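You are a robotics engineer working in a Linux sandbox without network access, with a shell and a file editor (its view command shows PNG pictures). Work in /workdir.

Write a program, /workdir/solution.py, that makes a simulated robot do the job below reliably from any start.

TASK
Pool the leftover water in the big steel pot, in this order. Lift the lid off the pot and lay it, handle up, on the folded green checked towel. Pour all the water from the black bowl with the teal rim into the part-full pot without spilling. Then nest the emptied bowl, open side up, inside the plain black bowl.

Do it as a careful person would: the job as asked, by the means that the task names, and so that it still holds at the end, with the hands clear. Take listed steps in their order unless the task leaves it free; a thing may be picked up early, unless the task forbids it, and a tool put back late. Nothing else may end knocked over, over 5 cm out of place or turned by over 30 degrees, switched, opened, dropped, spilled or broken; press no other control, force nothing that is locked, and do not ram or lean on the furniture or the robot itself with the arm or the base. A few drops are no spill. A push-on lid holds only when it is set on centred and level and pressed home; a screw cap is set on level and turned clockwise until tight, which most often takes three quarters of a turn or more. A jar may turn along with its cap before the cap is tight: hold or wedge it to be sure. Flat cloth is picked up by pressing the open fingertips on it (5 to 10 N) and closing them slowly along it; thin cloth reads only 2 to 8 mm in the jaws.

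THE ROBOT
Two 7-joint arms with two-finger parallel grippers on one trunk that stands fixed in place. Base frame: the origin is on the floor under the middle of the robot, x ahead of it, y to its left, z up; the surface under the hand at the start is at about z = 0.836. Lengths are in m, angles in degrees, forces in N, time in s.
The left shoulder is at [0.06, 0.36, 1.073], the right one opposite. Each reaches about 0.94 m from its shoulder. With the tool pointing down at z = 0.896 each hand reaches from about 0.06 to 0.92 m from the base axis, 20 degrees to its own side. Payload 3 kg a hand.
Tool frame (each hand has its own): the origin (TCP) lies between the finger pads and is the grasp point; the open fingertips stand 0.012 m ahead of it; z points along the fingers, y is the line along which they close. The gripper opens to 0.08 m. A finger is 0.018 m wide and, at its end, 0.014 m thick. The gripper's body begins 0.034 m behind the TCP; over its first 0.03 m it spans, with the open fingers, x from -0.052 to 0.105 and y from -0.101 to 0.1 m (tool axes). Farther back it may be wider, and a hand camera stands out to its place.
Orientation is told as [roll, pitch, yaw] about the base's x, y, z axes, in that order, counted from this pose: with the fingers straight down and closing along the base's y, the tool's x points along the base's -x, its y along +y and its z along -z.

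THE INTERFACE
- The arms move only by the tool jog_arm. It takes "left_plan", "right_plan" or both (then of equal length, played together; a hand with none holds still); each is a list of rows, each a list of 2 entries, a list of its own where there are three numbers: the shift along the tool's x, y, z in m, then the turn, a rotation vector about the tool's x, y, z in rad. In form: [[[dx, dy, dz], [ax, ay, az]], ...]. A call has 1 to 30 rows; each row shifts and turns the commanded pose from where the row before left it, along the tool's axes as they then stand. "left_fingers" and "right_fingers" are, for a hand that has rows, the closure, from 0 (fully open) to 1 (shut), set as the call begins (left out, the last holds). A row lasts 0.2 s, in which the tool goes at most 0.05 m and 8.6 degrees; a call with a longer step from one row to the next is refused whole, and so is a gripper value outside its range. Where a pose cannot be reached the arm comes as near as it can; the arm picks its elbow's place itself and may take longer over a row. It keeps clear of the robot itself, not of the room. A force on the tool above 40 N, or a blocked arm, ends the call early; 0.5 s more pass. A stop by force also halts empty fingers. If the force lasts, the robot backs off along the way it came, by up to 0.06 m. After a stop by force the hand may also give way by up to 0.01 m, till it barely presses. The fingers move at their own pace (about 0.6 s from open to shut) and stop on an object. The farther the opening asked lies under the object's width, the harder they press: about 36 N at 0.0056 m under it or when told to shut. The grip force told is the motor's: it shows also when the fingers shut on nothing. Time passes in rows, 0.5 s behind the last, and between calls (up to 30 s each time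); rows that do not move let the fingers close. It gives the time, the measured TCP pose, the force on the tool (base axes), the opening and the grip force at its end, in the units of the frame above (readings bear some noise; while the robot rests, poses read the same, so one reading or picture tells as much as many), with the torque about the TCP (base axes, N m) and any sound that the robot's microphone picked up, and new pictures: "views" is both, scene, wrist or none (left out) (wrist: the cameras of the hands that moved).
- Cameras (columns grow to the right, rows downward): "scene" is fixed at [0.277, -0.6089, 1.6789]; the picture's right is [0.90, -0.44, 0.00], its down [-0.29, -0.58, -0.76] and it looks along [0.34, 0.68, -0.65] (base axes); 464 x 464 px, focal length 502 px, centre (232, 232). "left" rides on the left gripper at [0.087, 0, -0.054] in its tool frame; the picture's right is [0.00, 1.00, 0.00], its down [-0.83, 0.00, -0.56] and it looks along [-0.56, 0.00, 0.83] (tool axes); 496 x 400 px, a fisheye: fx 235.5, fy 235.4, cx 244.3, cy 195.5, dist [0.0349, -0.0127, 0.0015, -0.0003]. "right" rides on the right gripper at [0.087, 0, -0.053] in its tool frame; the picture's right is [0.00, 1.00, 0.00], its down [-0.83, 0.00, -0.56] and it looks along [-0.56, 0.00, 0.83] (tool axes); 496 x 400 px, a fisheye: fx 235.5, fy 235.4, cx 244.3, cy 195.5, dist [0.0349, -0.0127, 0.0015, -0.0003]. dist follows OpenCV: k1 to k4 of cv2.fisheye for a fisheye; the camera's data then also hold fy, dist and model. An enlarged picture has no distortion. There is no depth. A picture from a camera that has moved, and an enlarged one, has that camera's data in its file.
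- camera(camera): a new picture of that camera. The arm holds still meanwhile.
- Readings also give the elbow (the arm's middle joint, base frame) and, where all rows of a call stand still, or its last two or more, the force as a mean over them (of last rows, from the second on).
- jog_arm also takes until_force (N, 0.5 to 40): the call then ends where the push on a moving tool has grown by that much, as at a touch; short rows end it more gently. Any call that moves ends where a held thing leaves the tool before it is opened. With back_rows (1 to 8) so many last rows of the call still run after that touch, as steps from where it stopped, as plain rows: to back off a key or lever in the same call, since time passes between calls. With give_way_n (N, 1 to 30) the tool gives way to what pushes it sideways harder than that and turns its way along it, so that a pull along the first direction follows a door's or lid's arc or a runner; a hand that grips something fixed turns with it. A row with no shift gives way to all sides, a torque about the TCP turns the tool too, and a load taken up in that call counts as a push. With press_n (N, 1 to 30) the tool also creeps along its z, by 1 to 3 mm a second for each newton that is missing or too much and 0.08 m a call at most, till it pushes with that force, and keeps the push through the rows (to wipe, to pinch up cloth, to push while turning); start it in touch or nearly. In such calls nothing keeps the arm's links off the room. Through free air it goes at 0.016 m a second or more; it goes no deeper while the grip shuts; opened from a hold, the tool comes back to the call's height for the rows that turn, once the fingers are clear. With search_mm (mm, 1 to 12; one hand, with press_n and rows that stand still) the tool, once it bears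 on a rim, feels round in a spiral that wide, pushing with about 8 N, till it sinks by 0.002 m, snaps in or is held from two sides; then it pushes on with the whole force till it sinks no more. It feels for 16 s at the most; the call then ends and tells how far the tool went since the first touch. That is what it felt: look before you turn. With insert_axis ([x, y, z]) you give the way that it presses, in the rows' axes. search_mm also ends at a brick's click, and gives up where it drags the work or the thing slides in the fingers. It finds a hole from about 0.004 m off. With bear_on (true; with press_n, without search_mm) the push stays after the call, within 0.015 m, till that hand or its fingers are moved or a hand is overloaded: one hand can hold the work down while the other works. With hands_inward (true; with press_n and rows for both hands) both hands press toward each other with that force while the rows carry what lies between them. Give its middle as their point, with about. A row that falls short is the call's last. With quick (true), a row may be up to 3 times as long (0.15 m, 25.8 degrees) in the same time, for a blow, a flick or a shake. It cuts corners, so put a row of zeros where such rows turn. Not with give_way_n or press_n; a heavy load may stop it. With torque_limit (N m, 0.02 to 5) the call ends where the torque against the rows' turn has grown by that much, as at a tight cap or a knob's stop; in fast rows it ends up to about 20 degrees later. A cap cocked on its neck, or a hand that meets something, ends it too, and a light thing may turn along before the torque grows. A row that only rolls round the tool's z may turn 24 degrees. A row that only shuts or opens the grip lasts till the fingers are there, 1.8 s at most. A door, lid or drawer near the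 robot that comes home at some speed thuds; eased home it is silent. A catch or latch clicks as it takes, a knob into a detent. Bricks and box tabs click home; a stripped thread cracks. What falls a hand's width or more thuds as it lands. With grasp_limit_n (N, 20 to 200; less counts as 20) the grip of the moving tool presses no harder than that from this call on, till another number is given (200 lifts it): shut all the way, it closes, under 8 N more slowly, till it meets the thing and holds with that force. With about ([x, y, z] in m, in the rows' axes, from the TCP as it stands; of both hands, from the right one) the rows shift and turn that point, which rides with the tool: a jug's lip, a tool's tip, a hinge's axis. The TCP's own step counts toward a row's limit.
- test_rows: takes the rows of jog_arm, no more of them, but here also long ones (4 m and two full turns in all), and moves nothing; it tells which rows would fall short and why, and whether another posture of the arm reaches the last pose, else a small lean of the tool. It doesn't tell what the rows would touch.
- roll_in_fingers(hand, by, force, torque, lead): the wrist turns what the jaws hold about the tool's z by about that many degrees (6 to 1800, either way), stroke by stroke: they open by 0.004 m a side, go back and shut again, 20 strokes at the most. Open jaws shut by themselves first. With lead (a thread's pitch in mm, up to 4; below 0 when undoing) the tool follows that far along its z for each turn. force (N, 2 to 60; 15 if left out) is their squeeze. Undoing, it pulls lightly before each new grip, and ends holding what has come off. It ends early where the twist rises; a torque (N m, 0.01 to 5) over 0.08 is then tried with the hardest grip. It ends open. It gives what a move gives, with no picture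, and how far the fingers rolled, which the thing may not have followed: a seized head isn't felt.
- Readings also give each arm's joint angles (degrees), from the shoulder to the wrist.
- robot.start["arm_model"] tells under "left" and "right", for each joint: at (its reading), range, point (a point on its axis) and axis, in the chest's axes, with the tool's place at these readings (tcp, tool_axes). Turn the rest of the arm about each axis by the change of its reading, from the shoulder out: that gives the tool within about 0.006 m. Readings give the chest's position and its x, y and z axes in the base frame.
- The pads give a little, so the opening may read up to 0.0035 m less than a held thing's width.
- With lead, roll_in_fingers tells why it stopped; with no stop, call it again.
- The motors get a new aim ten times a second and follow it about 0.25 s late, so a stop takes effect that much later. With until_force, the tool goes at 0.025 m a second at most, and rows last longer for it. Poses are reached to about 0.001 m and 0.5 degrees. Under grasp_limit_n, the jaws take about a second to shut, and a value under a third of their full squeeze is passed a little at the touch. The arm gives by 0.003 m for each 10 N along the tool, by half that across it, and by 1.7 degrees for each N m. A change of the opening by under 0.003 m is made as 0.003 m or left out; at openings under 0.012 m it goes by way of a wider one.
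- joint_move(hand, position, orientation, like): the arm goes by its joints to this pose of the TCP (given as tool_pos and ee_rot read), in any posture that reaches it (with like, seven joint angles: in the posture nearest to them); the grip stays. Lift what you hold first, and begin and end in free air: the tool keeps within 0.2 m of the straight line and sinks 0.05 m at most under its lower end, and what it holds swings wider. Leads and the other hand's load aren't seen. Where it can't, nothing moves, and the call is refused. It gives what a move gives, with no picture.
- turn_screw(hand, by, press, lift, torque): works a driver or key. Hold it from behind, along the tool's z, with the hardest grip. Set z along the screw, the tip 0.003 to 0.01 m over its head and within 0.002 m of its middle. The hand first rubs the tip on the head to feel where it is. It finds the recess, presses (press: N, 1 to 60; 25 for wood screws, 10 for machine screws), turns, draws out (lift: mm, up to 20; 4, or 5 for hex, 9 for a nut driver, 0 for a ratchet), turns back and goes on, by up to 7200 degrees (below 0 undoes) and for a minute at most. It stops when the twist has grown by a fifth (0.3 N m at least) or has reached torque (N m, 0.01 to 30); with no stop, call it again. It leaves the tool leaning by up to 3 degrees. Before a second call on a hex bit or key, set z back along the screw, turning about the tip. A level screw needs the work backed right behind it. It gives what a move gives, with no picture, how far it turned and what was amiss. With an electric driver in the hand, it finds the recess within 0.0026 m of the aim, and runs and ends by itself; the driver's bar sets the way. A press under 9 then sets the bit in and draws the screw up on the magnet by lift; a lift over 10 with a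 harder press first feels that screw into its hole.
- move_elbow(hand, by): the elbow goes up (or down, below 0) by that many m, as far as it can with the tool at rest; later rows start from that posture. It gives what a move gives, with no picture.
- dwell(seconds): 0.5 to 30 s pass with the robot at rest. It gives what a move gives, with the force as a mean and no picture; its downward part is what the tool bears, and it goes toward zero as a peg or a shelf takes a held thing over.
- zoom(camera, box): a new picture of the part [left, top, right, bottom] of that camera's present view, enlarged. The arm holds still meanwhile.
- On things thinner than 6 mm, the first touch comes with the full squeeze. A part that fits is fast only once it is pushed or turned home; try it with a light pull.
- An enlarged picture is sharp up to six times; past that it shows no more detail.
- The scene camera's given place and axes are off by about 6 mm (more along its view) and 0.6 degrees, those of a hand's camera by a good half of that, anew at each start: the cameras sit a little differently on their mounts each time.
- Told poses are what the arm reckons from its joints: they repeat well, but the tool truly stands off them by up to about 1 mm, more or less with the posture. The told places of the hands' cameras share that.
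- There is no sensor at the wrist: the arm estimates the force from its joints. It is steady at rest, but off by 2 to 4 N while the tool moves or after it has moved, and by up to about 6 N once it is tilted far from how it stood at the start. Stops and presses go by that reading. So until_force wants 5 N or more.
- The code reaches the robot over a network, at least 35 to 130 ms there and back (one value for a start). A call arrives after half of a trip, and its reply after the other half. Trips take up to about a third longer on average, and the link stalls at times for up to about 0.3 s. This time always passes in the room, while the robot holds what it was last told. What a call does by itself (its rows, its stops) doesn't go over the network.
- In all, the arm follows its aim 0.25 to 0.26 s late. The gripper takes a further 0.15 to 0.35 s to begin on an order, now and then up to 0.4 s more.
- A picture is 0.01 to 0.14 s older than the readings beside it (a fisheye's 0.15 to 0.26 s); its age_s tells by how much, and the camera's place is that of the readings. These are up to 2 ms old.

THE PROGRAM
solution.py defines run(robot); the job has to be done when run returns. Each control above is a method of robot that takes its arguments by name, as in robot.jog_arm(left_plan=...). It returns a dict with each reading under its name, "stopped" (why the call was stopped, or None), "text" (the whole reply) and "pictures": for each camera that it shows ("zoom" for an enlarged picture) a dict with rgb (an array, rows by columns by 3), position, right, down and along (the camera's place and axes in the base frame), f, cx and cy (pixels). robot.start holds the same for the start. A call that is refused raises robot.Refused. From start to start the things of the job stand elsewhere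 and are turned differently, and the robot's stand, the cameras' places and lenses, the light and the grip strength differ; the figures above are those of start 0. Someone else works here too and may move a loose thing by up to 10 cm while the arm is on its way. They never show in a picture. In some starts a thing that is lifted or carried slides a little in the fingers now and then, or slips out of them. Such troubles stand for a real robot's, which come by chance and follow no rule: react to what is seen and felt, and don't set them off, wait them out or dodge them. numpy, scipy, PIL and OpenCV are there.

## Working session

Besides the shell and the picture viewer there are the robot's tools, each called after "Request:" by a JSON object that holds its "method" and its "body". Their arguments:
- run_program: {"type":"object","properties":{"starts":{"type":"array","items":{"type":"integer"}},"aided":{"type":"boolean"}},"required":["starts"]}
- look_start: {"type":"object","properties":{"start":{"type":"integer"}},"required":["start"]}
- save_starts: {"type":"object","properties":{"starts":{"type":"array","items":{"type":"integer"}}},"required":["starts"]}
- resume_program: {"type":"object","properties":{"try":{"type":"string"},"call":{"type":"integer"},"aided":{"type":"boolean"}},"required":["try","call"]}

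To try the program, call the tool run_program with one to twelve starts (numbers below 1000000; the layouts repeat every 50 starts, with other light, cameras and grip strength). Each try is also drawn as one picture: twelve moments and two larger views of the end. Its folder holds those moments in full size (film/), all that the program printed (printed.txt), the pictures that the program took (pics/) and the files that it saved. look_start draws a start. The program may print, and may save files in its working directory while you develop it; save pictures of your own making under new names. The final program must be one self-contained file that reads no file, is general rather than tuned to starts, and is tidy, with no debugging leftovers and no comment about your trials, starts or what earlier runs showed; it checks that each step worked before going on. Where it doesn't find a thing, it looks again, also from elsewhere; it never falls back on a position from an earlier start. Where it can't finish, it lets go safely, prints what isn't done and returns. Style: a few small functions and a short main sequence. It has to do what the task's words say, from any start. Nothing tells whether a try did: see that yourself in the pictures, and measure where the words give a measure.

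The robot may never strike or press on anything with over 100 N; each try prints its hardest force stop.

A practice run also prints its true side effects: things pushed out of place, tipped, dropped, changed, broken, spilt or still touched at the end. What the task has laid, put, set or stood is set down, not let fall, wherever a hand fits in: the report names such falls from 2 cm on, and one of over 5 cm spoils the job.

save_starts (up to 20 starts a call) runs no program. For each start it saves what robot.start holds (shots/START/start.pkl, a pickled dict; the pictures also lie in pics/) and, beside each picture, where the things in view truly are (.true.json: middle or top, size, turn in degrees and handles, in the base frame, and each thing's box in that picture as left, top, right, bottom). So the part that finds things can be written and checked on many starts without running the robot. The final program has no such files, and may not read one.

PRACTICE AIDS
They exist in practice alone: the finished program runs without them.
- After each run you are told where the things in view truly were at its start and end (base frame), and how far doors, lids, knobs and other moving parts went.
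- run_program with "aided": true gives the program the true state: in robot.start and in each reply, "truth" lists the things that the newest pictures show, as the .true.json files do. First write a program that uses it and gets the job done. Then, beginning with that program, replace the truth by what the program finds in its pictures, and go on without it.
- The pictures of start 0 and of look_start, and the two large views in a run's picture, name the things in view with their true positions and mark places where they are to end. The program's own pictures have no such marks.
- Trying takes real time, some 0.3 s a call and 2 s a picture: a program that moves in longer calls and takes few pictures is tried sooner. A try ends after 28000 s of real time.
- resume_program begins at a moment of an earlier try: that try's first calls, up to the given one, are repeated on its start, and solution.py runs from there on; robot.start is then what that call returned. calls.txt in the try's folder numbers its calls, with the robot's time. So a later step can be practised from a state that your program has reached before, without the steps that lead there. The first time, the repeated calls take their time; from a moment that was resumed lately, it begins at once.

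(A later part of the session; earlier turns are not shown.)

```bash
cd /workdir; ls dev; cat dev/p1_head.py; cat dev/p1b_eyes.py
```

```text
common.py
l0.png
lg.sh
lib0.py
mknest.sh
mkpour.sh
mont.py
p1_head.py
p1b_eyes.py
p2_arm.py
p3_plan.py
r0.png
s0.png
s1.png
s2.png
sheet.py
t.png
t_eyes.py
t_find.py
t_find2.py
t_plan.py
t_plan2.py
t_plan3.py
t_plan4.py
t_wall.py
x_aided.py
x_deep.py
x_nest.py
x_pour.py
x_run.py
x_run_full.py
x_t.py
x_two.py
x_two2.py
x_two3.py
x_util.py
"""Lay the pot's lid on the towel, pour the teal-rimmed bowl into the pot, nest it in the black bowl.

Lengths are in metres and angles in degrees, in the robot's base frame. A "key" is a pose written as
[x, y, z, yaw, tilt_x, tilt_y]; a "grip" is the tool's pose in the frame of what the keys move.
"""
import itertools

import cv2
import numpy as np
from scipy.optimize import least_squares
from scipy.spatial.transform import Rotation, Slerp

TABLE = 0.836
BOWL_R, BOWL_H, BOWL_FLARE = 0.083, 0.065, 20.0
LID_R, LID_SKIN, LID_BAR = 0.131, 0.005, 0.030     # radius; heights of its edge and handle bar over its foot
POT_R, POT_EARS_R, POT_RIM, POT_TOP = 0.128, 0.165, TABLE + 0.173, TABLE + 0.211
TOWEL_SIDE, TOWEL_TOP = 0.16, TABLE + 0.017
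RIM = TABLE + BOWL_H
SIDES = ("left", "right")


class Failed(Exception):
    """A step cannot be finished."""


# ---------------------------------------------------------------- poses

def heading(angle):
    return np.array([np.cos(np.radians(angle)), np.sin(np.radians(angle))])


def bearing(vector):
    return np.degrees(np.arctan2(vector[..., 1], vector[..., 0]))


def wrap(angle):
    return (angle + 180) % 360 - 180


def key(xy, z, yaw, tilt=(0, 0)):
    return np.array([*xy[:2], z, yaw, *tilt], float)


def raised(pose, by):
    return pose + [0, 0, by, 0, 0, 0]


def matrix(keys):
    """4x4 poses of keys: tilted about a level axis, then turned about the vertical."""
    flat = np.reshape(keys, (-1, 6))
    tilt = Rotation.from_rotvec(np.pad(flat[:, 4:], ((0, 0), (0, 1))), degrees=True)
    poses = np.tile(np.eye(4), (len(flat), 1, 1))
    poses[:, :3, :3] = (Rotation.from_euler("z", flat[:, 3:4], degrees=True) * tilt).as_matrix()
    poses[:, :3, 3] = flat[:, :3]
    return poses.reshape(np.shape(keys)[:-1] + (4, 4))


def rigid(shift, turn):
    pose = np.eye(4)
    pose[:3, :3], pose[:3, 3] = Rotation.from_rotvec(turn).as_matrix(), shift
    return pose


def as_key(pose):
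    up = pose[2, :3]
    axis = np.array([up[1], -up[0], 0])
    tilt = axis / (np.linalg.norm(axis) + 1e-12) * np.degrees(np.arccos(np.clip(up[2], -1, 1)))
    level = pose[:3, :3] @ Rotation.from_rotvec(-tilt, degrees=True).as_matrix()
    return np.array([*pose[:3, 3], bearing(level[:, 0]), *tilt[:2]])


FREE = np.diag([-1.0, 1.0, -1.0, 1.0])     # the grip of an empty hand: fingers straight down


def lid_grip(tilt):
    """Tool in the lid's frame (origin under its foot, x along the handle), leaning by `tilt`."""
    return matrix(key((0, 0), LID_BAR - 0.004, 0, tilt)) @ FREE


def bowl_grip(yaw):
    """Tool in the bowl's frame (origin amid its rim), astride the wall at +x; `yaw` is 90 or -90."""
    wall = matrix(key((BOWL_R - 0.0055, 0), -0.011, 0, (0, BOWL_FLARE)))
    return wall @ matrix(key((0, 0), 0, yaw)) @ FREE



# ---------------------------------------------------------------- seeing

PIXEL = 0.002     # scale of the top views


class View:
    """A camera's picture in log colours, freed of its cast and exposure."""

    def __init__(self, picture):
        self.camera = picture
        self.axes = np.array([picture["right"], picture["down"], picture["along"]])
        colours = np.log(picture["rgb"].astype(np.float32) + 8)
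        middle = colours[:len(colours) * 3 // 5, 60:-60].reshape(-1, 3)
        self.colours = colours - np.median(middle - middle[:, 1:2], 0) - np.median(middle[:, 1])

    def sample(self, places, z):
        """The colours where a 2D array of places at height z shows, and which of them are in view."""
        camera, (rows, columns, _) = self.camera, self.colours.shape
        points = np.dstack([places, np.broadcast_to(z, places.shape[:2])])
        x, y, depth = np.moveaxis((points - camera["position"]) @ self.axes.T, -1, 0)
        off = np.hypot(x, y) + 1e-9
        angle = np.arctan2(off, depth)
        if camera.get("model") == "fisheye":
            spread = angle * np.polyval([*camera["dist"][::-1], 1], angle ** 2)
            seen = (angle < 1.02) & (y < 0.55 * depth)     # the lens is dark beyond; the hand fills the bottom
        else:
            spread, seen = np.tan(np.minimum(angle, 1.4)), depth > 0
        u = camera["cx"] + camera["f"] * spread * x / off
        v = camera["cy"] + camera.get("fy", camera["f"]) * spread * y / off
        seen &= (u > 1) & (u < columns - 2) & (v > 1) & (v < rows - 2)
        return cv2.remap(self.colours, u.astype(np.float32), v.astype(np.float32), cv2.INTER_CUBIC), seen


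def grid(half):
    steps = np.arange(-round(half / PIXEL), round(half / PIXEL) + 1) * PIXEL
    return np.stack(np.meshgrid(steps, steps, indexing="ij"), -1)


def blur(image, width):
    return cv2.GaussianBlur(image.astype(np.float32), (0, 0), width / PIXEL)


def match(image, kernel):
    return cv2.filter2D(image.astype(np.float32), -1, kernel.astype(np.float32), borderType=cv2.BORDER_CONSTANT)


def ring(radius, width=0.0016, lobes=0):
    """A kernel that averages along a circle; with lobes, weighted by the circle's normal to that power."""
    offsets = grid(radius + 3 * width) @ [1, 1j]
    weights = np.exp(-0.5 * ((np.abs(offsets) - radius) / width) ** 2)
    return weights / weights.sum() * (np.exp(1j * lobes * np.angle(offsets)) if lobes else 1)


def slopes(colours, seen):
    """Brightness gradients as complex numbers, scaled so that any clear edge has a length near 1."""
    along_x, along_y = np.gradient(blur(colours.mean(-1), 0.0016))
    slope = (along_x + 1j * along_y) * (blur(seen, 0.003) > 0.98)
    return slope / np.hypot(np.abs(slope), 0.02 + 0.5 * blur(np.abs(slope), 0.005))


def outline(slope, radius, lobes):
    """How much of a circle round each place runs along edges: of either kind (2 lobes), or dark inside (1)."""
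    kernel = ring(radius, lobes=lobes)
    return match((slope ** lobes).real, kernel.real) + match((slope ** lobes).imag, kernel.imag)


def tealness(colours, seen):
    over_red, over_blue = colours[..., 1] - colours[..., 0], colours[..., 1] - colours[..., 2]
    return np.clip((over_red - 0.05) / 0.1, 0, 1) * (np.abs(over_blue + 0.03) < 0.04 + 0.4 * over_red) * seen


def score_teal(view, places, z):
    teal = tealness(*view.sample(places, z - 0.004))
    beside = np.maximum(match(teal, ring(BOWL_R - 0.02)), match(teal, ring(BOWL_R + 0.015)))
    return match(blur(teal, 0.002), ring(BOWL_R - 0.0025)) - beside


def score_black(view, places, z):
    colours, seen = view.sample(places, z - 0.001)
    slope = slopes(colours, seen)
    pale = match((colours.mean(-1) > 0.2) & seen, ring(0.05, 0.012))
    teal = match(tealness(colours, seen), ring(BOWL_R - 0.003))
    return np.minimum(outline(slope, BOWL_R, 1), outline(slope, BOWL_R, 2)) - teal - 0.5 * pale


def score_lid(view, places, z):
    colours, seen = view.sample(places, z + LID_SKIN)
    slope = slopes(colours, seen)
    dark = match((colours.mean(-1) < -0.2) & seen, ring(0.09, 0.012))
    return (outline(slope, LID_R, 2) - outline(slope, LID_R, 1)) / 2 - 0.5 * dark


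def score_pot(view, places, z):
    slope = slopes(*view.sample(places, z))
    return (outline(slope, POT_R, 2) + outline(slope, POT_R - 0.006, 2)) / 2


def score_towel(view, places, z, lid=None):
    """How well a square fits the green checks; what a lid at that place hides counts neither way."""
    colours, seen = view.sample(places, z - 0.008)
    if lid is not None:
        seen &= np.linalg.norm(places - lid[:2], axis=-1) > LID_R + 0.012
    green = (colours[..., 1] - np.maximum(colours[..., 0], colours[..., 2]) > 0.12) & seen
    cloth = cv2.morphologyEx((blur(green, 0.003) > 0.5).astype(np.uint8), cv2.MORPH_CLOSE, np.ones((13, 13)))
    votes, offsets = np.where(cloth, 1.0, -0.5) * seen, grid(0.75 * TOWEL_SIDE)
    squares = [np.maximum(abs(offsets @ heading(a)), abs(offsets @ heading(a + 90))) < TOWEL_SIDE / 2
               for a in range(0, 90, 6)]
    return np.max([match(votes, square / square.sum()) for square in squares], axis=0)


def peak(score, view, near, reach, z, **options):
    """The best score within reach of a place, and where it is to a fraction of a pixel."""
    offsets = grid(reach + 0.15)
    scores = np.where(np.abs(offsets).max(-1) <= reach, score(view, near[:2] + offsets, z, **options), -1)
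    top = np.unravel_index(np.argmax(scores), scores.shape)
    close = np.linalg.norm(offsets - offsets[top], axis=-1) < 2.5 * PIXEL
    weights = np.maximum(scores[close] - 0.85 * scores[top], 1e-9)
    return scores[top], near[:2] + weights @ offsets[close] / weights.sum()


def locate(score, view, near, reach, z, **options):
    """As peak, but then also a little higher and lower, since the camera's own height is not exact."""
    _, near = peak(score, view, near, reach, z, **options)
    fits = [(*peak(score, view, near, 0.016, z + rise, **options), rise) for rise in np.arange(-0.009, 0.01, 0.003)]
    return max(fits, key=lambda fit: fit[0] * (1 - 10 * abs(fit[2])))


def handle_yaw(view, lid, z):
    """The bearing of the bar in the middle of the lid, whose edges all run one way."""
    offsets = grid(0.04)
    along_x, along_y = np.gradient(blur(view.sample(lid + offsets, z + LID_BAR)[0].mean(-1), 0.0016))
    middle = np.linalg.norm(offsets, axis=-1) < 0.022
    return np.degrees(np.angle(-np.sum((along_x + 1j * along_y)[middle] ** 2))) / 2


def wall_line(view, pot, angles):
    """The line behind the pot where the dark table ends at the lighter wall: support, bearing and offset."""
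    offsets, along, lines = np.arange(POT_R, 0.5, PIXEL), np.arange(-0.9, 0.9, 0.012), []
    for angle in angles:
        places = pot + offsets[:, None, None] * heading(angle) + along[:, None] * heading(angle + 90)
        colours, seen = view.sample(places, TABLE)
        light = colours.mean(-1)
        fine, broad = (np.roll(light, -n, 0) - np.roll(light, n, 0) for n in (1, 6))
        support = (np.clip(np.minimum(2 * fine, broad), -0.1, 0.4) * seen * np.roll(seen, -6, 0))[6:-6].sum(1)
        lines.append((support.max(), angle, pot @ heading(angle) + offsets[6 + np.argmax(support)]))
    return max(lines)
```

```bash
cd /workdir; cat dev/p2_arm.py; cat dev/p3_plan.py
```

```text
# ---------------------------------------------------------------- arms

# Balls (x, y, z, radius) that cover the hand, its camera and the wrist, in the tool's frame.
HAND_BALLS = np.array(
    [(x, y, z, 0.012) for x in (-0.022, 0.022) for y in (-0.09, -0.045, 0, 0.045, 0.09) for z in (-0.045, -0.09)]
    + [(0.09, 0, -0.06, 0.028), (-0.03, 0, -0.07, 0.03), (0, 0, -0.14, 0.055), (0, 0, -0.2, 0.06), (0, 0, -0.25, 0.06)])


class Arm:
    """One arm: its kinematics for planning, and its moves."""

    def __init__(self, cell, side):
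        self.cell, self.side = cell, side
        start = cell.robot.start
        model = start["arm_model"][side]
        self.at, self.range, self.axes = (np.array(model[name]) for name in ("at", "range", "axis"))
        self.points = np.array(model["point"]) + start["chest position"]
        self.tcp, self.tool_axes = np.add(model["tcp"], start["chest position"]), np.array(model["tool_axes"]).T
        self.shoulder = self.points[0]
        self.outward = np.sign(self.shoulder[1])
        self.aim = self.tool()

    def reading(self, name):
        return np.array(self.cell.readings[f"{self.side}_{name}"])

    def tool(self):
        pose = np.eye(4)
        pose[:3, :3] = Rotation.from_euler("xyz", self.reading("ee_rot"), degrees=True).as_matrix()
        pose[:3, 3] = self.reading("tool_pos")
        return pose @ FREE

    def where(self, grip=FREE):
        return as_key(self.aim @ np.linalg.inv(grip))

    def reckon(self, rows, trust):
        """Carries the commanded pose on by the rows, then draws it toward the measured one."""
        for shift, turn in rows:
            self.aim = self.aim @ rigid(shift, turn)
        off = np.linalg.inv(self.aim) @ self.tool()
        turn = Rotation.from_matrix(off[:3, :3]).as_rotvec()
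        if np.linalg.norm(off[:3, 3]) > 0.008 or np.linalg.norm(turn) > 0.06:
            trust = 1
        self.aim = self.aim @ rigid(trust * off[:3, 3], trust * turn)

    def chain(self, joints):
        """Joint axes, joint places and tool poses for many sets of joint angles."""
        turn, shift = np.tile(np.eye(3), (len(joints), 1, 1)), np.zeros((len(joints), 3))
        axes, points = [], []
        for axis, point, angle in zip(self.axes, self.points, (joints - self.at).T):
            axes.append(turn @ axis)
            points.append(turn @ point + shift)
            turn = turn @ Rotation.from_rotvec(np.outer(angle, axis), degrees=True).as_matrix()
            shift = points[-1] - turn @ point
        tools = np.tile(np.eye(4), (len(joints), 1, 1))
        tools[:, :3, :3], tools[:, :3, 3] = turn @ self.tool_axes, turn @ self.tcp + shift
        return np.stack(axes, 1), np.stack(points, 1), tools

    def natural(self, tools):
        """A first guess of the joints, elbow up, for tools that point roughly down."""
        swing = bearing(tools[:, :3, 3] - self.shoulder)
        joints = np.tile([0.0, 0, 0, 110, 0, 70, 0], (len(tools), 1))
        joints[:, 0] = -self.outward * swing
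        middle = self.range[6].mean()
        joints[:, 6] = middle + wrap(self.outward * (bearing(-tools[:, :3, 0]) - swing) - middle)
        return joints

    def solve(self, joints, goals, rounds):
        """Damped least-squares inverse kinematics; gives the joints and how far the tools stay off."""
        middle, half = self.range.mean(1), np.ptp(self.range, axis=1) / 2
        for _ in range(rounds):
            axes, points, tools = self.chain(joints)
            twist = Rotation.from_matrix(goals[:, :3, :3] @ tools[:, :3, :3].transpose(0, 2, 1)).as_rotvec()
            miss = np.hstack([goals[:, :3, 3] - tools[:, :3, 3], 0.3 * twist])
            jacobian = np.concatenate([np.cross(axes, tools[:, None, :3, 3] - points), 0.3 * axes], 2)
            ease = -0.15 * ((joints - middle) / half) ** 5 - 0.15 * np.radians(joints) * [0, 0, 1, 0, 0, 0, 0]
            rest = miss - np.einsum("nj,njk->nk", ease, jacobian)
            pull = np.linalg.solve(jacobian.transpose(0, 2, 1) @ jacobian + 2e-4 * np.eye(6), rest[..., None])
            step = np.degrees(ease + (jacobian @ pull)[..., 0])
            step *= 20 / np.maximum(np.abs(step).max(1, keepdims=True), 20)
            joints = np.clip(joints + step, *self.range.T)
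        return joints, np.linalg.norm(miss, axis=1)

    def balls(self, joints):
        """Centres and radii of balls that cover the hand, wrist, forearm and elbow."""
        _, points, tools = self.chain(joints)
        hand = np.einsum("nij,bj->nbi", tools[:, :3, :3], HAND_BALLS[:, :3]) + tools[:, None, :3, 3]
        share = np.linspace(0, 1, 5)[:, None]
        forearm = points[:, None, 3] * share + points[:, None, 5] * (1 - share)
        return np.concatenate([hand, forearm], 1), np.r_[HAND_BALLS[:, 3], 0.09, 0.085, 0.07, 0.07, 0.08]

    def follow(self, tools):
        """For ways (n, steps, 4, 4): the joints along them, and a rating of their margins (1 is ample)."""
        joints, _ = self.solve(self.natural(tools[:, 0]), tools[:, 0], 20)
        course, rating = [], 2.0
        for goals in tools.transpose(1, 0, 2, 3):
            joints, miss = self.solve(joints, goals, 6)
            margin = np.minimum(joints - self.range[:, 0], self.range[:, 1] - joints).min(1)
            stretch, fold = joints[:, 3] - 30, joints[:, 5] - 0
            rating = np.minimum(rating, np.min([margin / 20, stretch / 20, fold / 20, 2.5 - miss / 0.002], axis=0))
            course.append(joints)
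        return np.stack(course, 1), rating

    def unwound(self, start, goal, grip):
        """Whole turns to add to the goal's yaw so that the last joint stays within its range."""
        swing = bearing(matrix(np.array([start, goal]))[:, :3] @ grip[:, 3] - self.shoulder)
        wrist = self.reading("joint angles")[6] + self.outward * (goal[3] - start[3] - wrap(swing[1] - swing[0]))
        return -self.outward * 360 * np.round((wrist - self.range[6].mean()) / 360)


def rate(hold, ways, skip=()):
    """Rates ways (n, steps, 6) by joint margins and room (1 is ample, under 0 will not do); also gives how
    far the joints have to turn to get to each."""
    rating, travel, bodies = np.full(len(ways), 2.0), 0, []
    for arm, grip in hold.items():
        course, margin = arm.follow(matrix(ways) @ grip)
        centres, radii = arm.balls(course.reshape(-1, 7))
        room = arm.cell.room(centres, radii, arm, skip).reshape(len(ways), -1).min(1)
        rating = np.min([rating, margin, room / 0.02], axis=0)
        travel = travel + np.linalg.norm(course[:, 0] - arm.reading("joint angles"), axis=1)
        bodies.append(centres[:, radii > 0.04])
    if len(bodies) == 2:
        radii = radii[radii > 0.04]
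        gaps = np.linalg.norm(bodies[0][:, None] - bodies[1][:, :, None], axis=-1) - radii - radii[:, None]
        rating = np.minimum(rating, gaps.reshape(len(ways), -1).min(1) / 0.02)
    return rating, travel


def jog(arms, rows, closure=None, trust=0.25, **options):
    """Plays one list of rows for each arm; gives why the call stopped, or None."""
    for arm, plan in zip(arms, rows):
        options[f"{arm.side}_plan"] = np.asarray(plan).tolist()
        if closure is not None:
            options[f"{arm.side}_fingers"] = closure
    stopped = arms[0].cell.call("jog_arm", **options)["stopped"]
    for arm, plan in zip(arms, rows):
        arm.reckon(plan, 1 if stopped else trust)
    return stopped


def set_jaws(arms, width):
    jog(arms, np.zeros((len(arms), 1, 2, 3)), 1 - width / 0.08, trust=0)


def glide(tracks, speed=0.2, spin=35.0, **options):
    """Moves tools smoothly along tracks {arm: poses}, at about that mean pace; gives why it stopped, or None."""
    poses = np.array(list(tracks.values()))
    steps = np.linalg.inv(poses[:, :-1]) @ poses[:, 1:]
    angles = np.degrees(Rotation.from_matrix(steps[..., :3, :3].reshape(-1, 3, 3)).magnitude()).reshape(len(poses), -1)
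    times = np.maximum(np.linalg.norm(steps[..., :3, 3], axis=-1) / speed, angles / spin).max(0)
    clock = np.r_[0, np.cumsum(times + 1e-9)]
    strokes = int(np.ceil(clock[-1] / 3.8))
    share = np.linspace(0, 1, max(2, int(np.ceil(7.5 * clock[-1] / strokes))) + 1)
    for stroke in range(strokes):
        moments = np.minimum((stroke + share ** 2 * (3 - 2 * share)) / strokes, 1) * clock[-1]
        rows = []
        for track in poses:
            turns = Slerp(clock, Rotation.from_matrix(track[:, :3, :3]))(moments)
            places = np.stack([np.interp(moments, clock, column) for column in track[:, :3, 3].T], 1)
            back = turns[:-1].inv()
            rows.append(np.stack([back.apply(np.diff(places, axis=0)), (back * turns[1:]).as_rotvec()], 1))
        stopped = jog(list(tracks), rows, **options)
        if stopped:
            return stopped
    return None


def track(arm, keys, grip=FREE):
    """Closely spaced tool poses from where the arm is, through the keys."""
    keys = np.vstack([arm.where(grip), keys])
    turn = keys[1, 3] - keys[0, 3]
    keys[1:, 3] += wrap(turn) - turn if abs(wrap(turn)) < 30 else arm.unwound(keys[0], keys[1], grip)
    dense = np.vstack([np.linspace(a, b, 20, endpoint=False) for a, b in zip(keys, keys[1:])] + [keys[-1]])
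    return matrix(dense) @ grip


def move(hold, keys, **options):
    """Moves what is held, {arm: grip}, through the keys."""
    return glide({arm: track(arm, keys, grip) for arm, grip in hold.items()}, **options)

def rim_grip(side, flip, lean, radius, depth):
    """Tool in the bowl's frame (origin amid its rim), astride the wall at bearing `side`."""
    wall = matrix(key(radius * heading(side), -depth, side)) @ matrix(key((0, 0), 0, 0, (0, lean)))
    return wall @ matrix(key((0, 0), 0, flip)) @ FREE

def main_grip(flip):
    return rim_grip(0, flip, 25, 0.0705, 0.025)

def helper_grip(flip):
    return rim_grip(180, flip, 35, 0.0755, 0.015)

RIM = TABLE + BOWL_H

def pour_way(pot, yaw, side):
    toward = heading(yaw + side)
    keys = []
    for tilt in np.linspace(0, 90, 7):
        z = CARRY - 0.045 * min(tilt / 60, 1)
        keys.append(key(pot - toward * (0.03 + BOWL_R * heading(tilt)[0]), z + BOWL_R * heading(tilt)[1], yaw, tilt * heading(side + 90)))
    return np.array(keys)

def lift_way(xy, yaw):
    return np.linspace(key(xy, RIM, yaw), key(xy, CARRY, yaw), 4)

def plan_bowl(cell, spots, main):
    t = cell.things; plans = []; yaws = np.arange(-180, 180, 15)
    for flip in (-90, 90):
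        hold = {main: main_grip(flip)}
        pours = np.array([pour_way(t['pot'], y, s) for y in yaws for s in range(90, 271, 30)])
        poured = np.minimum(rate(hold, pours)[0], 1) - 0.1 * np.abs(pours[:, -1, 4]) / 90
        for other in (-90, 90):
            hold = {main: main_grip(flip), cell.other(main): helper_grip(other)}
            ends = np.minimum(poured, rate(hold, pours[:, :1])[0])
            lifts = np.array([lift_way(xy, y) for xy in spots for y in yaws])
            lifted = np.minimum(rate(hold, lifts, ('teal',))[0], 1) - np.linalg.norm(lifts[:, 0, :2] - t['teal'], axis=1)
            pairs = list(itertools.product(np.argsort(-lifted)[:8], np.argsort(-ends)[:8]))
            ways = []
            for a, b in pairs:
                end = pours[b, 0].copy(); end[3] = lifts[a, 0, 3] + wrap(end[3] - lifts[a, 0, 3])
                ways.append(np.vstack([lifts[a], np.linspace(lifts[a, -1], end, 6)[1:]]))
            whole = rate(hold, np.array(ways), ('teal',))[0]
            for (a, b), way, r in zip(pairs, ways, whole):
                plans.append((min(r, lifted[a], ends[b]) + 0.05 * (lifted[a] + ends[b]) - abs(way[-1, 3] - way[0, 3]) / 2000, flip, other, way, pours[b], (r, lifted[a], ends[b])))
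    return max(plans, key=lambda p: p[0])
```

```bash
cd /workdir; cat dev/x_aided.py; cat dev/x_util.py; cat dev/x_two3.py
```

```text
class Cell:
    def __init__(self, robot):
        self.robot, self.readings = robot, dict(robot.start)
        self.arms = [Arm(self, side) for side in SIDES]
        self.things = {}
        self.wall = None
    def call(self, name, **arguments):
        reply = getattr(self.robot, name)(**arguments)
        self.readings.update(reply)
        return reply
    def other(self, arm):
        return self.arms[arm is self.arms[0]]
    def room(self, centres, radii, arm, skip=()):
        gaps = [centres[..., 2] - TABLE, self.wall[1] - centres[..., :2] @ self.wall[0]]
        shapes = {"pot": (POT_EARS_R, POT_TOP), "teal": (BOWL_R, TABLE + BOWL_H), "black": (BOWL_R, TABLE + BOWL_H), "laid": (0.04, TOWEL_TOP + 0.034)}
        posts = [(self.things[n], *shapes[n]) for n in shapes if n in self.things and n not in skip]
        for xy, radius, top in posts:
            out, over = np.linalg.norm(centres[..., :2] - xy, axis=-1) - radius, centres[..., 2] - top
            gaps.append(np.hypot(np.maximum(out, 0), np.maximum(over, 0)) + np.minimum(np.maximum(out, over), 0))
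        gaps = np.min(gaps, axis=0) - radii
        for a in self.arms:
            own = np.hypot(np.linalg.norm(centres[..., :2] - a.shoulder[:2], axis=-1), np.maximum(centres[..., 2] - a.shoulder[2], 0))
            gaps = np.minimum(gaps, own - 0.11 - radii)
        gaps = np.minimum(gaps, np.linalg.norm(centres[..., :2] - [-0.16, 0], axis=-1) - 0.04 - radii)
        return gaps.min(-1)


def best(hold, ways, skip=(), cost=0):
    ways = np.array(ways)
    rating, travel = rate(hold, ways, skip)
    pick = np.argmax(np.minimum(rating, 1) + 0.1 * rating - cost - travel / 800)
    return rating[pick], ways[pick]

CARRY = POT_TOP + BOWL_H + 0.025

def pour_way(pot, yaw, side, back=0.02, most=95):
    toward = heading(yaw + side)
    lip = pot - back * toward
    keys = []
    for tilt in np.linspace(0, most, 9):
        z = CARRY - 0.045 * min(tilt / 60, 1)
        keys.append(key(lip - toward * BOWL_R * heading(tilt)[0], z + BOWL_R * heading(tilt)[1], yaw, tilt * heading(side + 90)))
    return keys

def rim_grip(azimuth, flip, back=0, lean=30, depth=0.02, r=0.073):
    return matrix(key((0, 0), 0, azimuth)) @ matrix(key((r, 0), -depth, 0, (0, lean))) @ matrix(key((0, 0), 0, 0, (back, 0))) @ matrix(key((0, 0), 0, flip)) @ FREE

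def print(*a):
    with open('log.txt', 'a') as f: f.write(' '.join(str(x) for x in a) + '\n')

def show(arm, tag):
    r = arm.cell.readings; h = arm.side
    print(tag, h[0], 't', r['clock'], 'p', r[h+'_tool_pos'], r[h+'_ee_rot'], 'F', r[h+'_force'], 'M', r[h+'_moment'], 'w', r[h+'_width'], 'g', r[h+'_grip_force'], 'q', np.round(r[h+'_joint angles']).astype(int).tolist(), (r['stopped'] or '')[:90], [l for l in r['text'].split('\n') if 'sound' in l or 'short' in l])

def absorb(cell, tag, truth):
    t = cell.things; out = []
    for o in truth:
        if o['name'] == 'black bowl': t['black'] = np.array(o['top'][:2])
    for o in truth:
        if 'centre' not in o: continue
        c = np.array(o['centre']); n = o['name']
        if n == 'pot lid': t['lid'] = np.array([*c[:2], o['foot_top_z'][0], o['yaw']])
        elif n == 'stock pot':
            t['pot'] = c[:2]
            if cell.wall is None:
                nn = heading(o['yaw'] + 82); cell.wall = (nn, nn @ c[:2] + 0.247)
        elif n == 'folded tea towel': t['towel'] = c[:2]
        elif n != 'plastic bowl': pass
        elif np.linalg.norm(c[:2] - t.get('black', 9)) > 0.003 or c[2] > 0.872: t['teal'] = c[:2]
        if n in ('rag bag', 'black tub'): continue
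        out.append(f"{n.split()[-1]} {o['centre']} y{o['yaw']:.0f} t{o['tilt']}")
    print('   TRUTH', tag, cell.readings['clock'], '; '.join(out))

def look(cell, tag, cams=('scene',)):
    for c in cams:
        absorb(cell, tag + ' ' + c, cell.call('camera', camera=c)['truth'])

def lid_spot(cell):
    t = cell.things
    g = np.stack(np.meshgrid(*[np.arange(-0.07, 0.071, 0.002)] * 2), -1).reshape(-1, 2)
    spots = t['towel'] + g
    gap = np.min([cell.wall[1] - spots @ cell.wall[0]] + [np.linalg.norm(spots - t[n], axis=1) - r for n, r in (('pot', POT_EARS_R), ('teal', BOWL_R), ('black', BOWL_R))], axis=0) - LID_R
    return spots[np.argmin(np.linalg.norm(g, axis=1) + 10 * np.maximum(0.012 - gap, 0))]

def park(arm):
    arm.move([key(arm.shoulder[:2] + 0.36 * heading(30 * arm.outward), 1.2, 0)], speed=0.22, spin=40)

def both(cell, tag):
    for a in cell.arms: show(a, tag)
def park(arm):
    move({arm: FREE}, [key(arm.shoulder[:2] + 0.36 * heading(30 * arm.outward), 1.2, 0)], speed=0.22, spin=40)
def run(robot):
    cell = Cell(robot); t = cell.things; L, R = cell.arms
    look(cell, 'begin', ('scene', 'left'))
    t['laid'] = t['lid'][:2]
    _, fl, fr, way, pour, rr = plan_bowl(cell, [t['teal']], L); print(fl, fr, way[0], way[-1], pour[-1], rr)
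    hold = {L: main_grip(fl), R: helper_grip(fr)}; yaw = way[0, 3]; rim = RIM
    def apart(z, by):
        return {L: key(t['teal'] + by * heading(yaw), z, yaw), R: key(t['teal'] - by * heading(yaw), z, yaw)}
    def go(poses, **o):
        return glide({a: track(a, [poses[a]], hold[a]) for a in poses}, **o)
    p = apart(CARRY, 0.04)
    go({L: p[L]}); go({R: p[R]}); both(cell, 'high')
    set_jaws([L, R], 0.04)
    go(apart(rim + 0.05, 0.015)); both(cell, 'hover'); look(cell, 'hover', ('left', 'right', 'scene'))
    go(apart(rim, 0), speed=0.05); both(cell, 'at')
    set_jaws([L, R], 0); both(cell, 'shut'); look(cell, 'shut', ('left', 'right'))
    def carry(keys, **o):
        keys = np.vstack(keys); dense = np.vstack([np.linspace(a, b, 10, endpoint=False) for a, b in zip(keys, keys[1:])] + [keys[-1]])
        return glide({a: matrix(dense) @ hold[a] for a in hold}, trust=0, **o)
    for i in range(3):
        s = carry(way[i:i + 2], speed=0.05); both(cell, 'lift'); look(cell, 'lift', ('left',))
        if s: return
    s = carry(way[3:], speed=0.07, spin=15); both(cell, 'over'); look(cell, 'over', ('left', 'scene'))
    if s: return
    set_jaws([R], 0.03); both(cell, 'release'); look(cell, 'release', ('left',))
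    glide({R: np.array([R.aim, R.aim @ rigid([0, 0, -0.08], [0, 0, 0])])}, speed=0.06); both(cell, 'back'); look(cell, 'back', ('left',))
    park(R); both(cell, 'parked')
    one = {L: hold[L]}
    move(one, pour[1:4], speed=0.06, spin=11); show(L, 'pour'); look(cell, 'pour', ('left', 'scene'))
    move(one, pour[4:], speed=0.06, spin=16); show(L, 'pour'); cell.call('dwell', seconds=2); look(cell, 'pour', ('left', 'scene'))
    move(one, pour[-2::-1]); show(L, 'level'); look(cell, 'level', ('left', 'scene'))
    tilt = (0, -12)
    r, nest = best(one, [[key(t['black'], z, y, tilt) for z in np.linspace(CARRY, RIM + 0.02, 4)] for y in np.arange(-180, 180, 15)], ('teal', 'black')); print('nest', r, nest[0])
    move(one, [nest[0]]); show(L, 'over black'); look(cell, 'over black', ('left', 'scene'))
    move(one, [raised(nest[-1], 0.04)]); show(L, 'low'); look(cell, 'low', ('left', 'scene'))
    move(one, [raised(nest[-1], -0.015)], speed=0.015, until_force=6); show(L, 'down'); print(L.where(hold[L])); look(cell, 'down', ('left', 'scene'))
    set_jaws([L], 0.012); show(L, 'open'); look(cell, 'open', ('left',))
    for i in range(4):
        glide({L: np.array([L.aim, L.aim @ rigid([0, 0, -0.012], [0, 0, 0])])}, speed=0.02); show(L, 'out'); look(cell, 'out', ('left',))
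    move({L: FREE}, [raised(L.where(), 0.15)]); look(cell, 'end', ('left', 'scene'))
```

```bash
cd /workdir; cat dev/x_run_full.py; cat dev/x_nest.py; cat dev/x_pour.py; cat dev/common.py; cat dev/lg.sh
```

```text
def print(*a):
    with open('log.txt', 'a') as f: f.write(' '.join(str(x) for x in a) + '\n')

def show(arm, tag):
    r = arm.cell.readings; h = arm.side
    print(tag, h[0], 't', r['clock'], 'p', r[h+'_tool_pos'], r[h+'_ee_rot'], 'F', r[h+'_force'], 'M', r[h+'_moment'], 'w', r[h+'_width'], 'g', r[h+'_grip_force'], 'q', np.round(r[h+'_joint angles']).astype(int).tolist(), (r['stopped'] or '')[:90], [l for l in r['text'].split('\n') if 'sound' in l or 'short' in l])

def absorb(cell, tag, truth):
    t = cell.things; out = []
    for o in truth:
        if o['name'] == 'black bowl': t['black'] = np.array(o['top'][:2])
    for o in truth:
        if 'centre' not in o: continue
        c = np.array(o['centre']); n = o['name']
        if n == 'pot lid': t['lid'] = np.array([*c[:2], o['foot_top_z'][0], o['yaw']])
        elif n == 'stock pot':
            t['pot'] = c[:2]
            if cell.wall is None:
                nn = heading(o['yaw'] + 82); cell.wall = (nn, nn @ c[:2] + 0.235)
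        elif n == 'folded tea towel': t['towel'] = c[:2]
        elif n != 'plastic bowl': pass
        elif np.linalg.norm(c[:2] - t.get('black', 9)) > 0.003 or c[2] > 0.872: t['teal'] = c[:2]
        if n in ('rag bag', 'black tub'): continue
        out.append(f"{n.split()[-1]} {o['centre']} y{o['yaw']:.0f} t{o['tilt']}")
    print('   TRUTH', tag, cell.readings['clock'], '; '.join(out))

def look(cell, tag, cams=('scene',)):
    for c in cams:
        absorb(cell, tag + ' ' + c, cell.call('camera', camera=c)['truth'])

def lid_spot(cell):
    t = cell.things
    g = np.stack(np.meshgrid(*[np.arange(-0.07, 0.071, 0.002)] * 2), -1).reshape(-1, 2)
    spots = t['towel'] + g
    gap = np.min([cell.wall[1] - spots @ cell.wall[0]] + [np.linalg.norm(spots - t[n], axis=1) - r for n, r in (('pot', POT_EARS_R), ('teal', BOWL_R), ('black', BOWL_R))], axis=0) - LID_R
    return spots[np.argmin(np.linalg.norm(g, axis=1) + 10 * np.maximum(0.012 - gap, 0))]

def park(arm):
    arm.move([key(arm.shoulder[:2] + 0.36 * heading(30 * arm.outward), 1.2, 0)], speed=0.22, spin=40)

def run(robot):
    cell = Cell(robot); t = cell.things
    absorb(cell, 'start', robot.start['truth'])
    lid = t['lid']; spot = lid_spot(cell); high = POT_TOP + 0.03
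    plans = []
    for arm in cell.arms:
        for flip in (0, 180):
            for tilt in [(0, 0), (0, 15), (0, -15), (0, -30), (15, 0), (-15, 0), (30, 0), (-30, 0)]:
                grip = lid_grip(tilt)
                a = best(arm, [[key(lid, z, lid[3] + flip) for z in (high, lid[2])]], grip, ('pot',))
                b = best(arm, [[key(spot, z, y) for z in (high, 0.95, TOWEL_TOP)] for y in np.arange(-180, 180, 15)], grip)
                plans.append((min(a[0], b[0], 1) - np.hypot(*tilt) / 40 - 0.05 * (arm.side == 'right') - abs(wrap(lid[3] + flip)) / 1000, arm, tilt, a, b))
    score, arm, tilt, a, b = max(plans, key=lambda p: p[0]); grip = lid_grip(tilt)
    print('lid plan', arm.side, tilt, score, a[0], b[0], a[1][0], b[1][0])
    park(cell.other(arm)); show(cell.other(arm), 'park')
    look(cell, 'parked')
    arm.move([raised(a[1][0], 0.03)], grip); show(arm, 'hover')
    arm.fingers(0.04)
    look(cell, 'hover', (arm.side, 'scene'))
    arm.move([a[1][1]], grip, speed=0.08); show(arm, 'at')
    arm.fingers(0); show(arm, 'shut')
    arm.move([raised(a[1][1], 0.02)], grip, speed=0.03); show(arm, 'lift')
    arm.move([a[1][0]], grip, speed=0.06); show(arm, 'lift')
    look(cell, 'lifted', (arm.side, 'scene'))
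    spot = lid_spot(cell)
    arm.move([key(spot, high, b[1][0][3])], grip, speed=0.12); show(arm, 'over')
    look(cell, 'over', (arm.side, 'scene'))
    spot = lid_spot(cell)
    arm.move([key(spot, high - 0.01, b[1][0][3]), key(spot, TOWEL_TOP + 0.02, b[1][0][3])], grip, speed=0.1); show(arm, 'low')
    look(cell, 'low', ('scene',))
    arm.move([key(spot, TOWEL_TOP - 0.006, b[1][0][3])], grip, speed=0.02, until_force=7); show(arm, 'down')
    arm.fingers(0.04)
    arm.move([key(spot, high + 0.05, b[1][0][3])], grip); show(arm, 'up')
    t['laid'] = spot
    look(cell, 'laid', (arm.side, 'scene'))
    if arm.side == 'right': park(arm)
    arm = cell.arms[0]
    plans = [(flip, plan_bowl(cell, arm, flip)) for flip in (90, -90)]
    flip, (take, pour, nest) = max(plans, key=lambda p: min(x[0] for x in p[1])); grip = bowl_grip(flip)
    yaw = take[1][0][3]; rim = TABLE + BOWL_H
    print('bowl plan', flip, take[0], yaw, pour[0], nest[0])
    arm.move([key(t['teal'], CARRY, yaw)], grip); show(arm, 'high')
    arm.fingers(0.04)
    look(cell, 'high', (arm.side, 'scene'))
    arm.move([key(t['teal'], rim + 0.06, yaw)], grip); show(arm, 'hover')
    look(cell, 'hover', (arm.side, 'scene'))
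    arm.move([key(t['teal'] + 0.01 * heading(yaw), rim + 0.03, yaw), key(t['teal'], rim, yaw)], grip, speed=0.06); show(arm, 'at')
    look(cell, 'at', (arm.side,))
    arm.fingers(0); show(arm, 'shut')
    arm.move([key(t['teal'], rim + 0.02, yaw)], grip, speed=0.02); show(arm, 'lift')
    look(cell, 'lift', (arm.side,))
    arm.move([key(t['teal'], CARRY, yaw)], grip, speed=0.08); show(arm, 'lift')
    look(cell, 'lifted', (arm.side, 'scene'))
    _, pour, _ = plan_bowl(cell, arm, flip); way = pour[1]
    print('pour', pour[0], way[0], way[-1])
    arm.move([way[0]], grip, speed=0.08, spin=18); show(arm, 'over pot')
    look(cell, 'over pot', (arm.side, 'scene'))
    arm.move(way[1:5], grip, speed=0.05, spin=11); show(arm, 'pour40')
    look(cell, 'pour', (arm.side, 'scene'))
    arm.move(way[5:], grip, speed=0.05, spin=16); show(arm, 'pour100')
    cell.call('dwell', seconds=2)
    look(cell, 'poured', (arm.side, 'scene'))
    arm.move(way[-2::-1], grip); show(arm, 'level')
    _, _, nest = plan_bowl(cell, arm, flip); yaw = nest[1][0][3]
    arm.move([key(t['black'], CARRY, yaw)], grip); show(arm, 'over black')
    look(cell, 'over black', (arm.side, 'scene'))
    arm.move([key(t['black'], rim + 0.08, yaw)], grip); show(arm, 'low')
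    look(cell, 'low', (arm.side, 'scene'))
    arm.move([key(t['black'], rim + 0.045, yaw)], grip, speed=0.05); show(arm, 'lower')
    arm.move([key(t['black'], rim + 0.005, yaw)], grip, speed=0.015, until_force=6); show(arm, 'down'); print(arm.where(grip))
    look(cell, 'down', (arm.side, 'scene'))
    arm.fingers(0.012); show(arm, 'open')
    look(cell, 'open', (arm.side,))
    arm.move([key(t['black'] + 0.012 * heading(yaw), rim + 0.055, yaw), key(t['black'], CARRY, yaw)], grip); show(arm, 'up')
    look(cell, 'end', (arm.side, 'scene'))
def run(robot):
    cell = Cell(robot); L, R = cell.arms; one = {L: main_grip(-90)}; t = cell.things
    black = np.array([0.314, 0.329]); t['black'] = black; yaw = L.where(one[L])[3]
    def down(one, tilt, shift):
        k = key(black - shift * heading(yaw), RIM + 0.06, yaw, (0, -tilt))
        move(one, [k]); move(one, [raised(k, -0.055)], speed=0.015, until_force=6); print(L.where(one[L]).round(3)); look(cell, 'down', ('left',))
    down(one, TILT, SHIFT)
    set_jaws([L], 0.012); look(cell, 'open', ('left',))
    if REGRIP:
        glide({L: np.array([L.aim, L.aim @ rigid([0, 0, -REGRIP], [0, 0, 0])])}, speed=0.02); look(cell, 'back', ('left',))
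        set_jaws([L], 0); show(L, 'regrip'); look(cell, 'regrip', ('left',))
        one = {L: rim_grip(0, -90, 21, 0.0775, 0.011)}
        move(one, [raised(L.where(one[L]), 0.012), key(black, RIM + 0.035, yaw)], speed=0.03); look(cell, 'level', ('left',))
        move(one, [key(black, RIM + 0.005, yaw)], speed=0.015, until_force=6); print(L.where(one[L]).round(3)); look(cell, 'down', ('left',))
        set_jaws([L], 0.012); look(cell, 'open', ('left',))
    glide({L: np.array([L.aim, L.aim @ rigid([0, 0, -0.05], [0, 0, 0])])}, speed=0.03)
    move({L: FREE}, [raised(L.where(), 0.15)]); look(cell, 'end', ('left',))
def run(robot):
    cell = Cell(robot); L, R = cell.arms; one = {L: main_grip(-90)}
    pot = np.array([0.562, -0.168]); yaw = 75; side = 150; toward = heading(yaw + side)
    def at(tilt):
        z = TOP - DROP * min(tilt / 60, 1)
        return key(pot + toward * (LIP - BOWL_R * heading(tilt)[0]), z + BOWL_R * heading(tilt)[1], yaw, tilt * heading(side + 90))
    move(one, [at(0)], speed=0.04)
    n = int(90 / RATE / 0.2); v = np.minimum(np.minimum(np.arange(1, n + 5), np.arange(n + 4, 0, -1)), 4.0); tilts = np.r_[0, np.cumsum(v)] / v.sum() * 90
    tilts = tilts[:31]
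    poses = matrix(np.array([at(x) for x in tilts])) @ one[L]
    d = np.linalg.inv(poses[:-1]) @ poses[1:]
    jog([L], [np.stack([d[:, :3, 3], Rotation.from_matrix(d[:, :3, :3]).as_rotvec()], 1)])
    show(L, 'poured'); print(tilts[-1])
    move(one, [at(90)]); cell.call('dwell', seconds=2)
    move(one, [at(x) for x in (60, 30, 0)]); cell.call('camera', camera='left')
import json,pickle,numpy as np
def load(s): return pickle.load(open(f'/workdir/shots/{s}/start.pkl','rb'))
def truth(s):
    L=[]
    for c in ('scene','left','right'):
        L+=json.load(open(f'/workdir/shots/{s}/pics/000_{c}.true.json'))['things']
    T={}
    for t in L:
        if t['name']=='black bowl': T['black']=np.array(t['top'])
    for t in L:
        n=t['name']
        if n=='pot lid': T['lid']=np.array(t['centre']);T['lid_yaw']=t['yaw']
        if n=='stock pot': T['pot']=np.array(t['centre']);T['pot_yaw']=t['yaw']
        if n=='folded tea towel': T['towel']=np.array(t['centre']);T['towel_yaw']=t['yaw']
        if n=='plastic bowl' and np.linalg.norm(np.array(t['centre'][:2])-T['black'][:2])>0.02: T['teal']=np.array(t['centre'])
    return T
import cv2
from PIL import Image
def project(p,P):
    d=np.asarray(P,float)-p['position']
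    x,y,z=d@np.asarray(p['right']),d@np.asarray(p['down']),d@np.asarray(p['along'])
    if p.get('model')=='fisheye':
        r=np.hypot(x,y)+1e-12; t=np.arctan2(r,z); k=p['dist']
        td=t*(1+k[0]*t**2+k[1]*t**4+k[2]*t**6+k[3]*t**8)
        return np.stack([p['cx']+p['f']*td*x/r,p['cy']+p['fy']*td*y/r],-1)
    return np.stack([p['cx']+p['f']*x/z,p['cy']+p['f']*y/z],-1)
def topview(p,z,x0,x1,y0,y1,res=0.002):
    xs=np.arange(x1,x0,-res); ys=np.arange(y1,y0,-res)
    X,Y=np.meshgrid(xs,ys,indexing='ij')
    uv=project(p,np.stack([X,Y,X*0+z],-1)).astype(np.float32)
    return cv2.remap(p['rgb'],uv[...,0],uv[...,1],cv2.INTER_LINEAR)
def pic(path):
    path=path[:-4] if path.endswith('.png') else path
    j=json.load(open(path+'.json')); j=j.get('camera',j) if isinstance(j.get('camera'),dict) else j
    j['rgb']=np.array(Image.open(path+'.png').convert('RGB')); return j
def ray(p,uv):
    uv=np.asarray(uv,float); x=(uv[...,0]-p['cx'])/p['f']; y=(uv[...,1]-p['cy'])/p.get('fy',p['f'])
    if p.get('model')=='fisheye':
        td=np.hypot(x,y)+1e-12; t=td.copy(); k=p['dist']
        for _ in range(8): t=td/(1+k[0]*t**2+k[1]*t**4+k[2]*t**6+k[3]*t**8)
        x,y,z=x/td*np.sin(t),y/td*np.sin(t),np.cos(t)
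    else: z=np.ones_like(x)
    return x[...,None]*np.array(p['right'])+y[...,None]*np.array(p['down'])+z[...,None]*np.array(p['along'])
def onplane(p,uv,z):
    d=ray(p,uv); o=np.array(p['position']); return o+d*((z-o[2])/d[...,2:3])
sed -e 's/; pot [^;]*//; s/; towel [^;]*//; s/lid \[[^;]*; //; s/ q \[[^]]*\]//; s/ M \[[^]]*\]//' $1 | cut -c1-150
```

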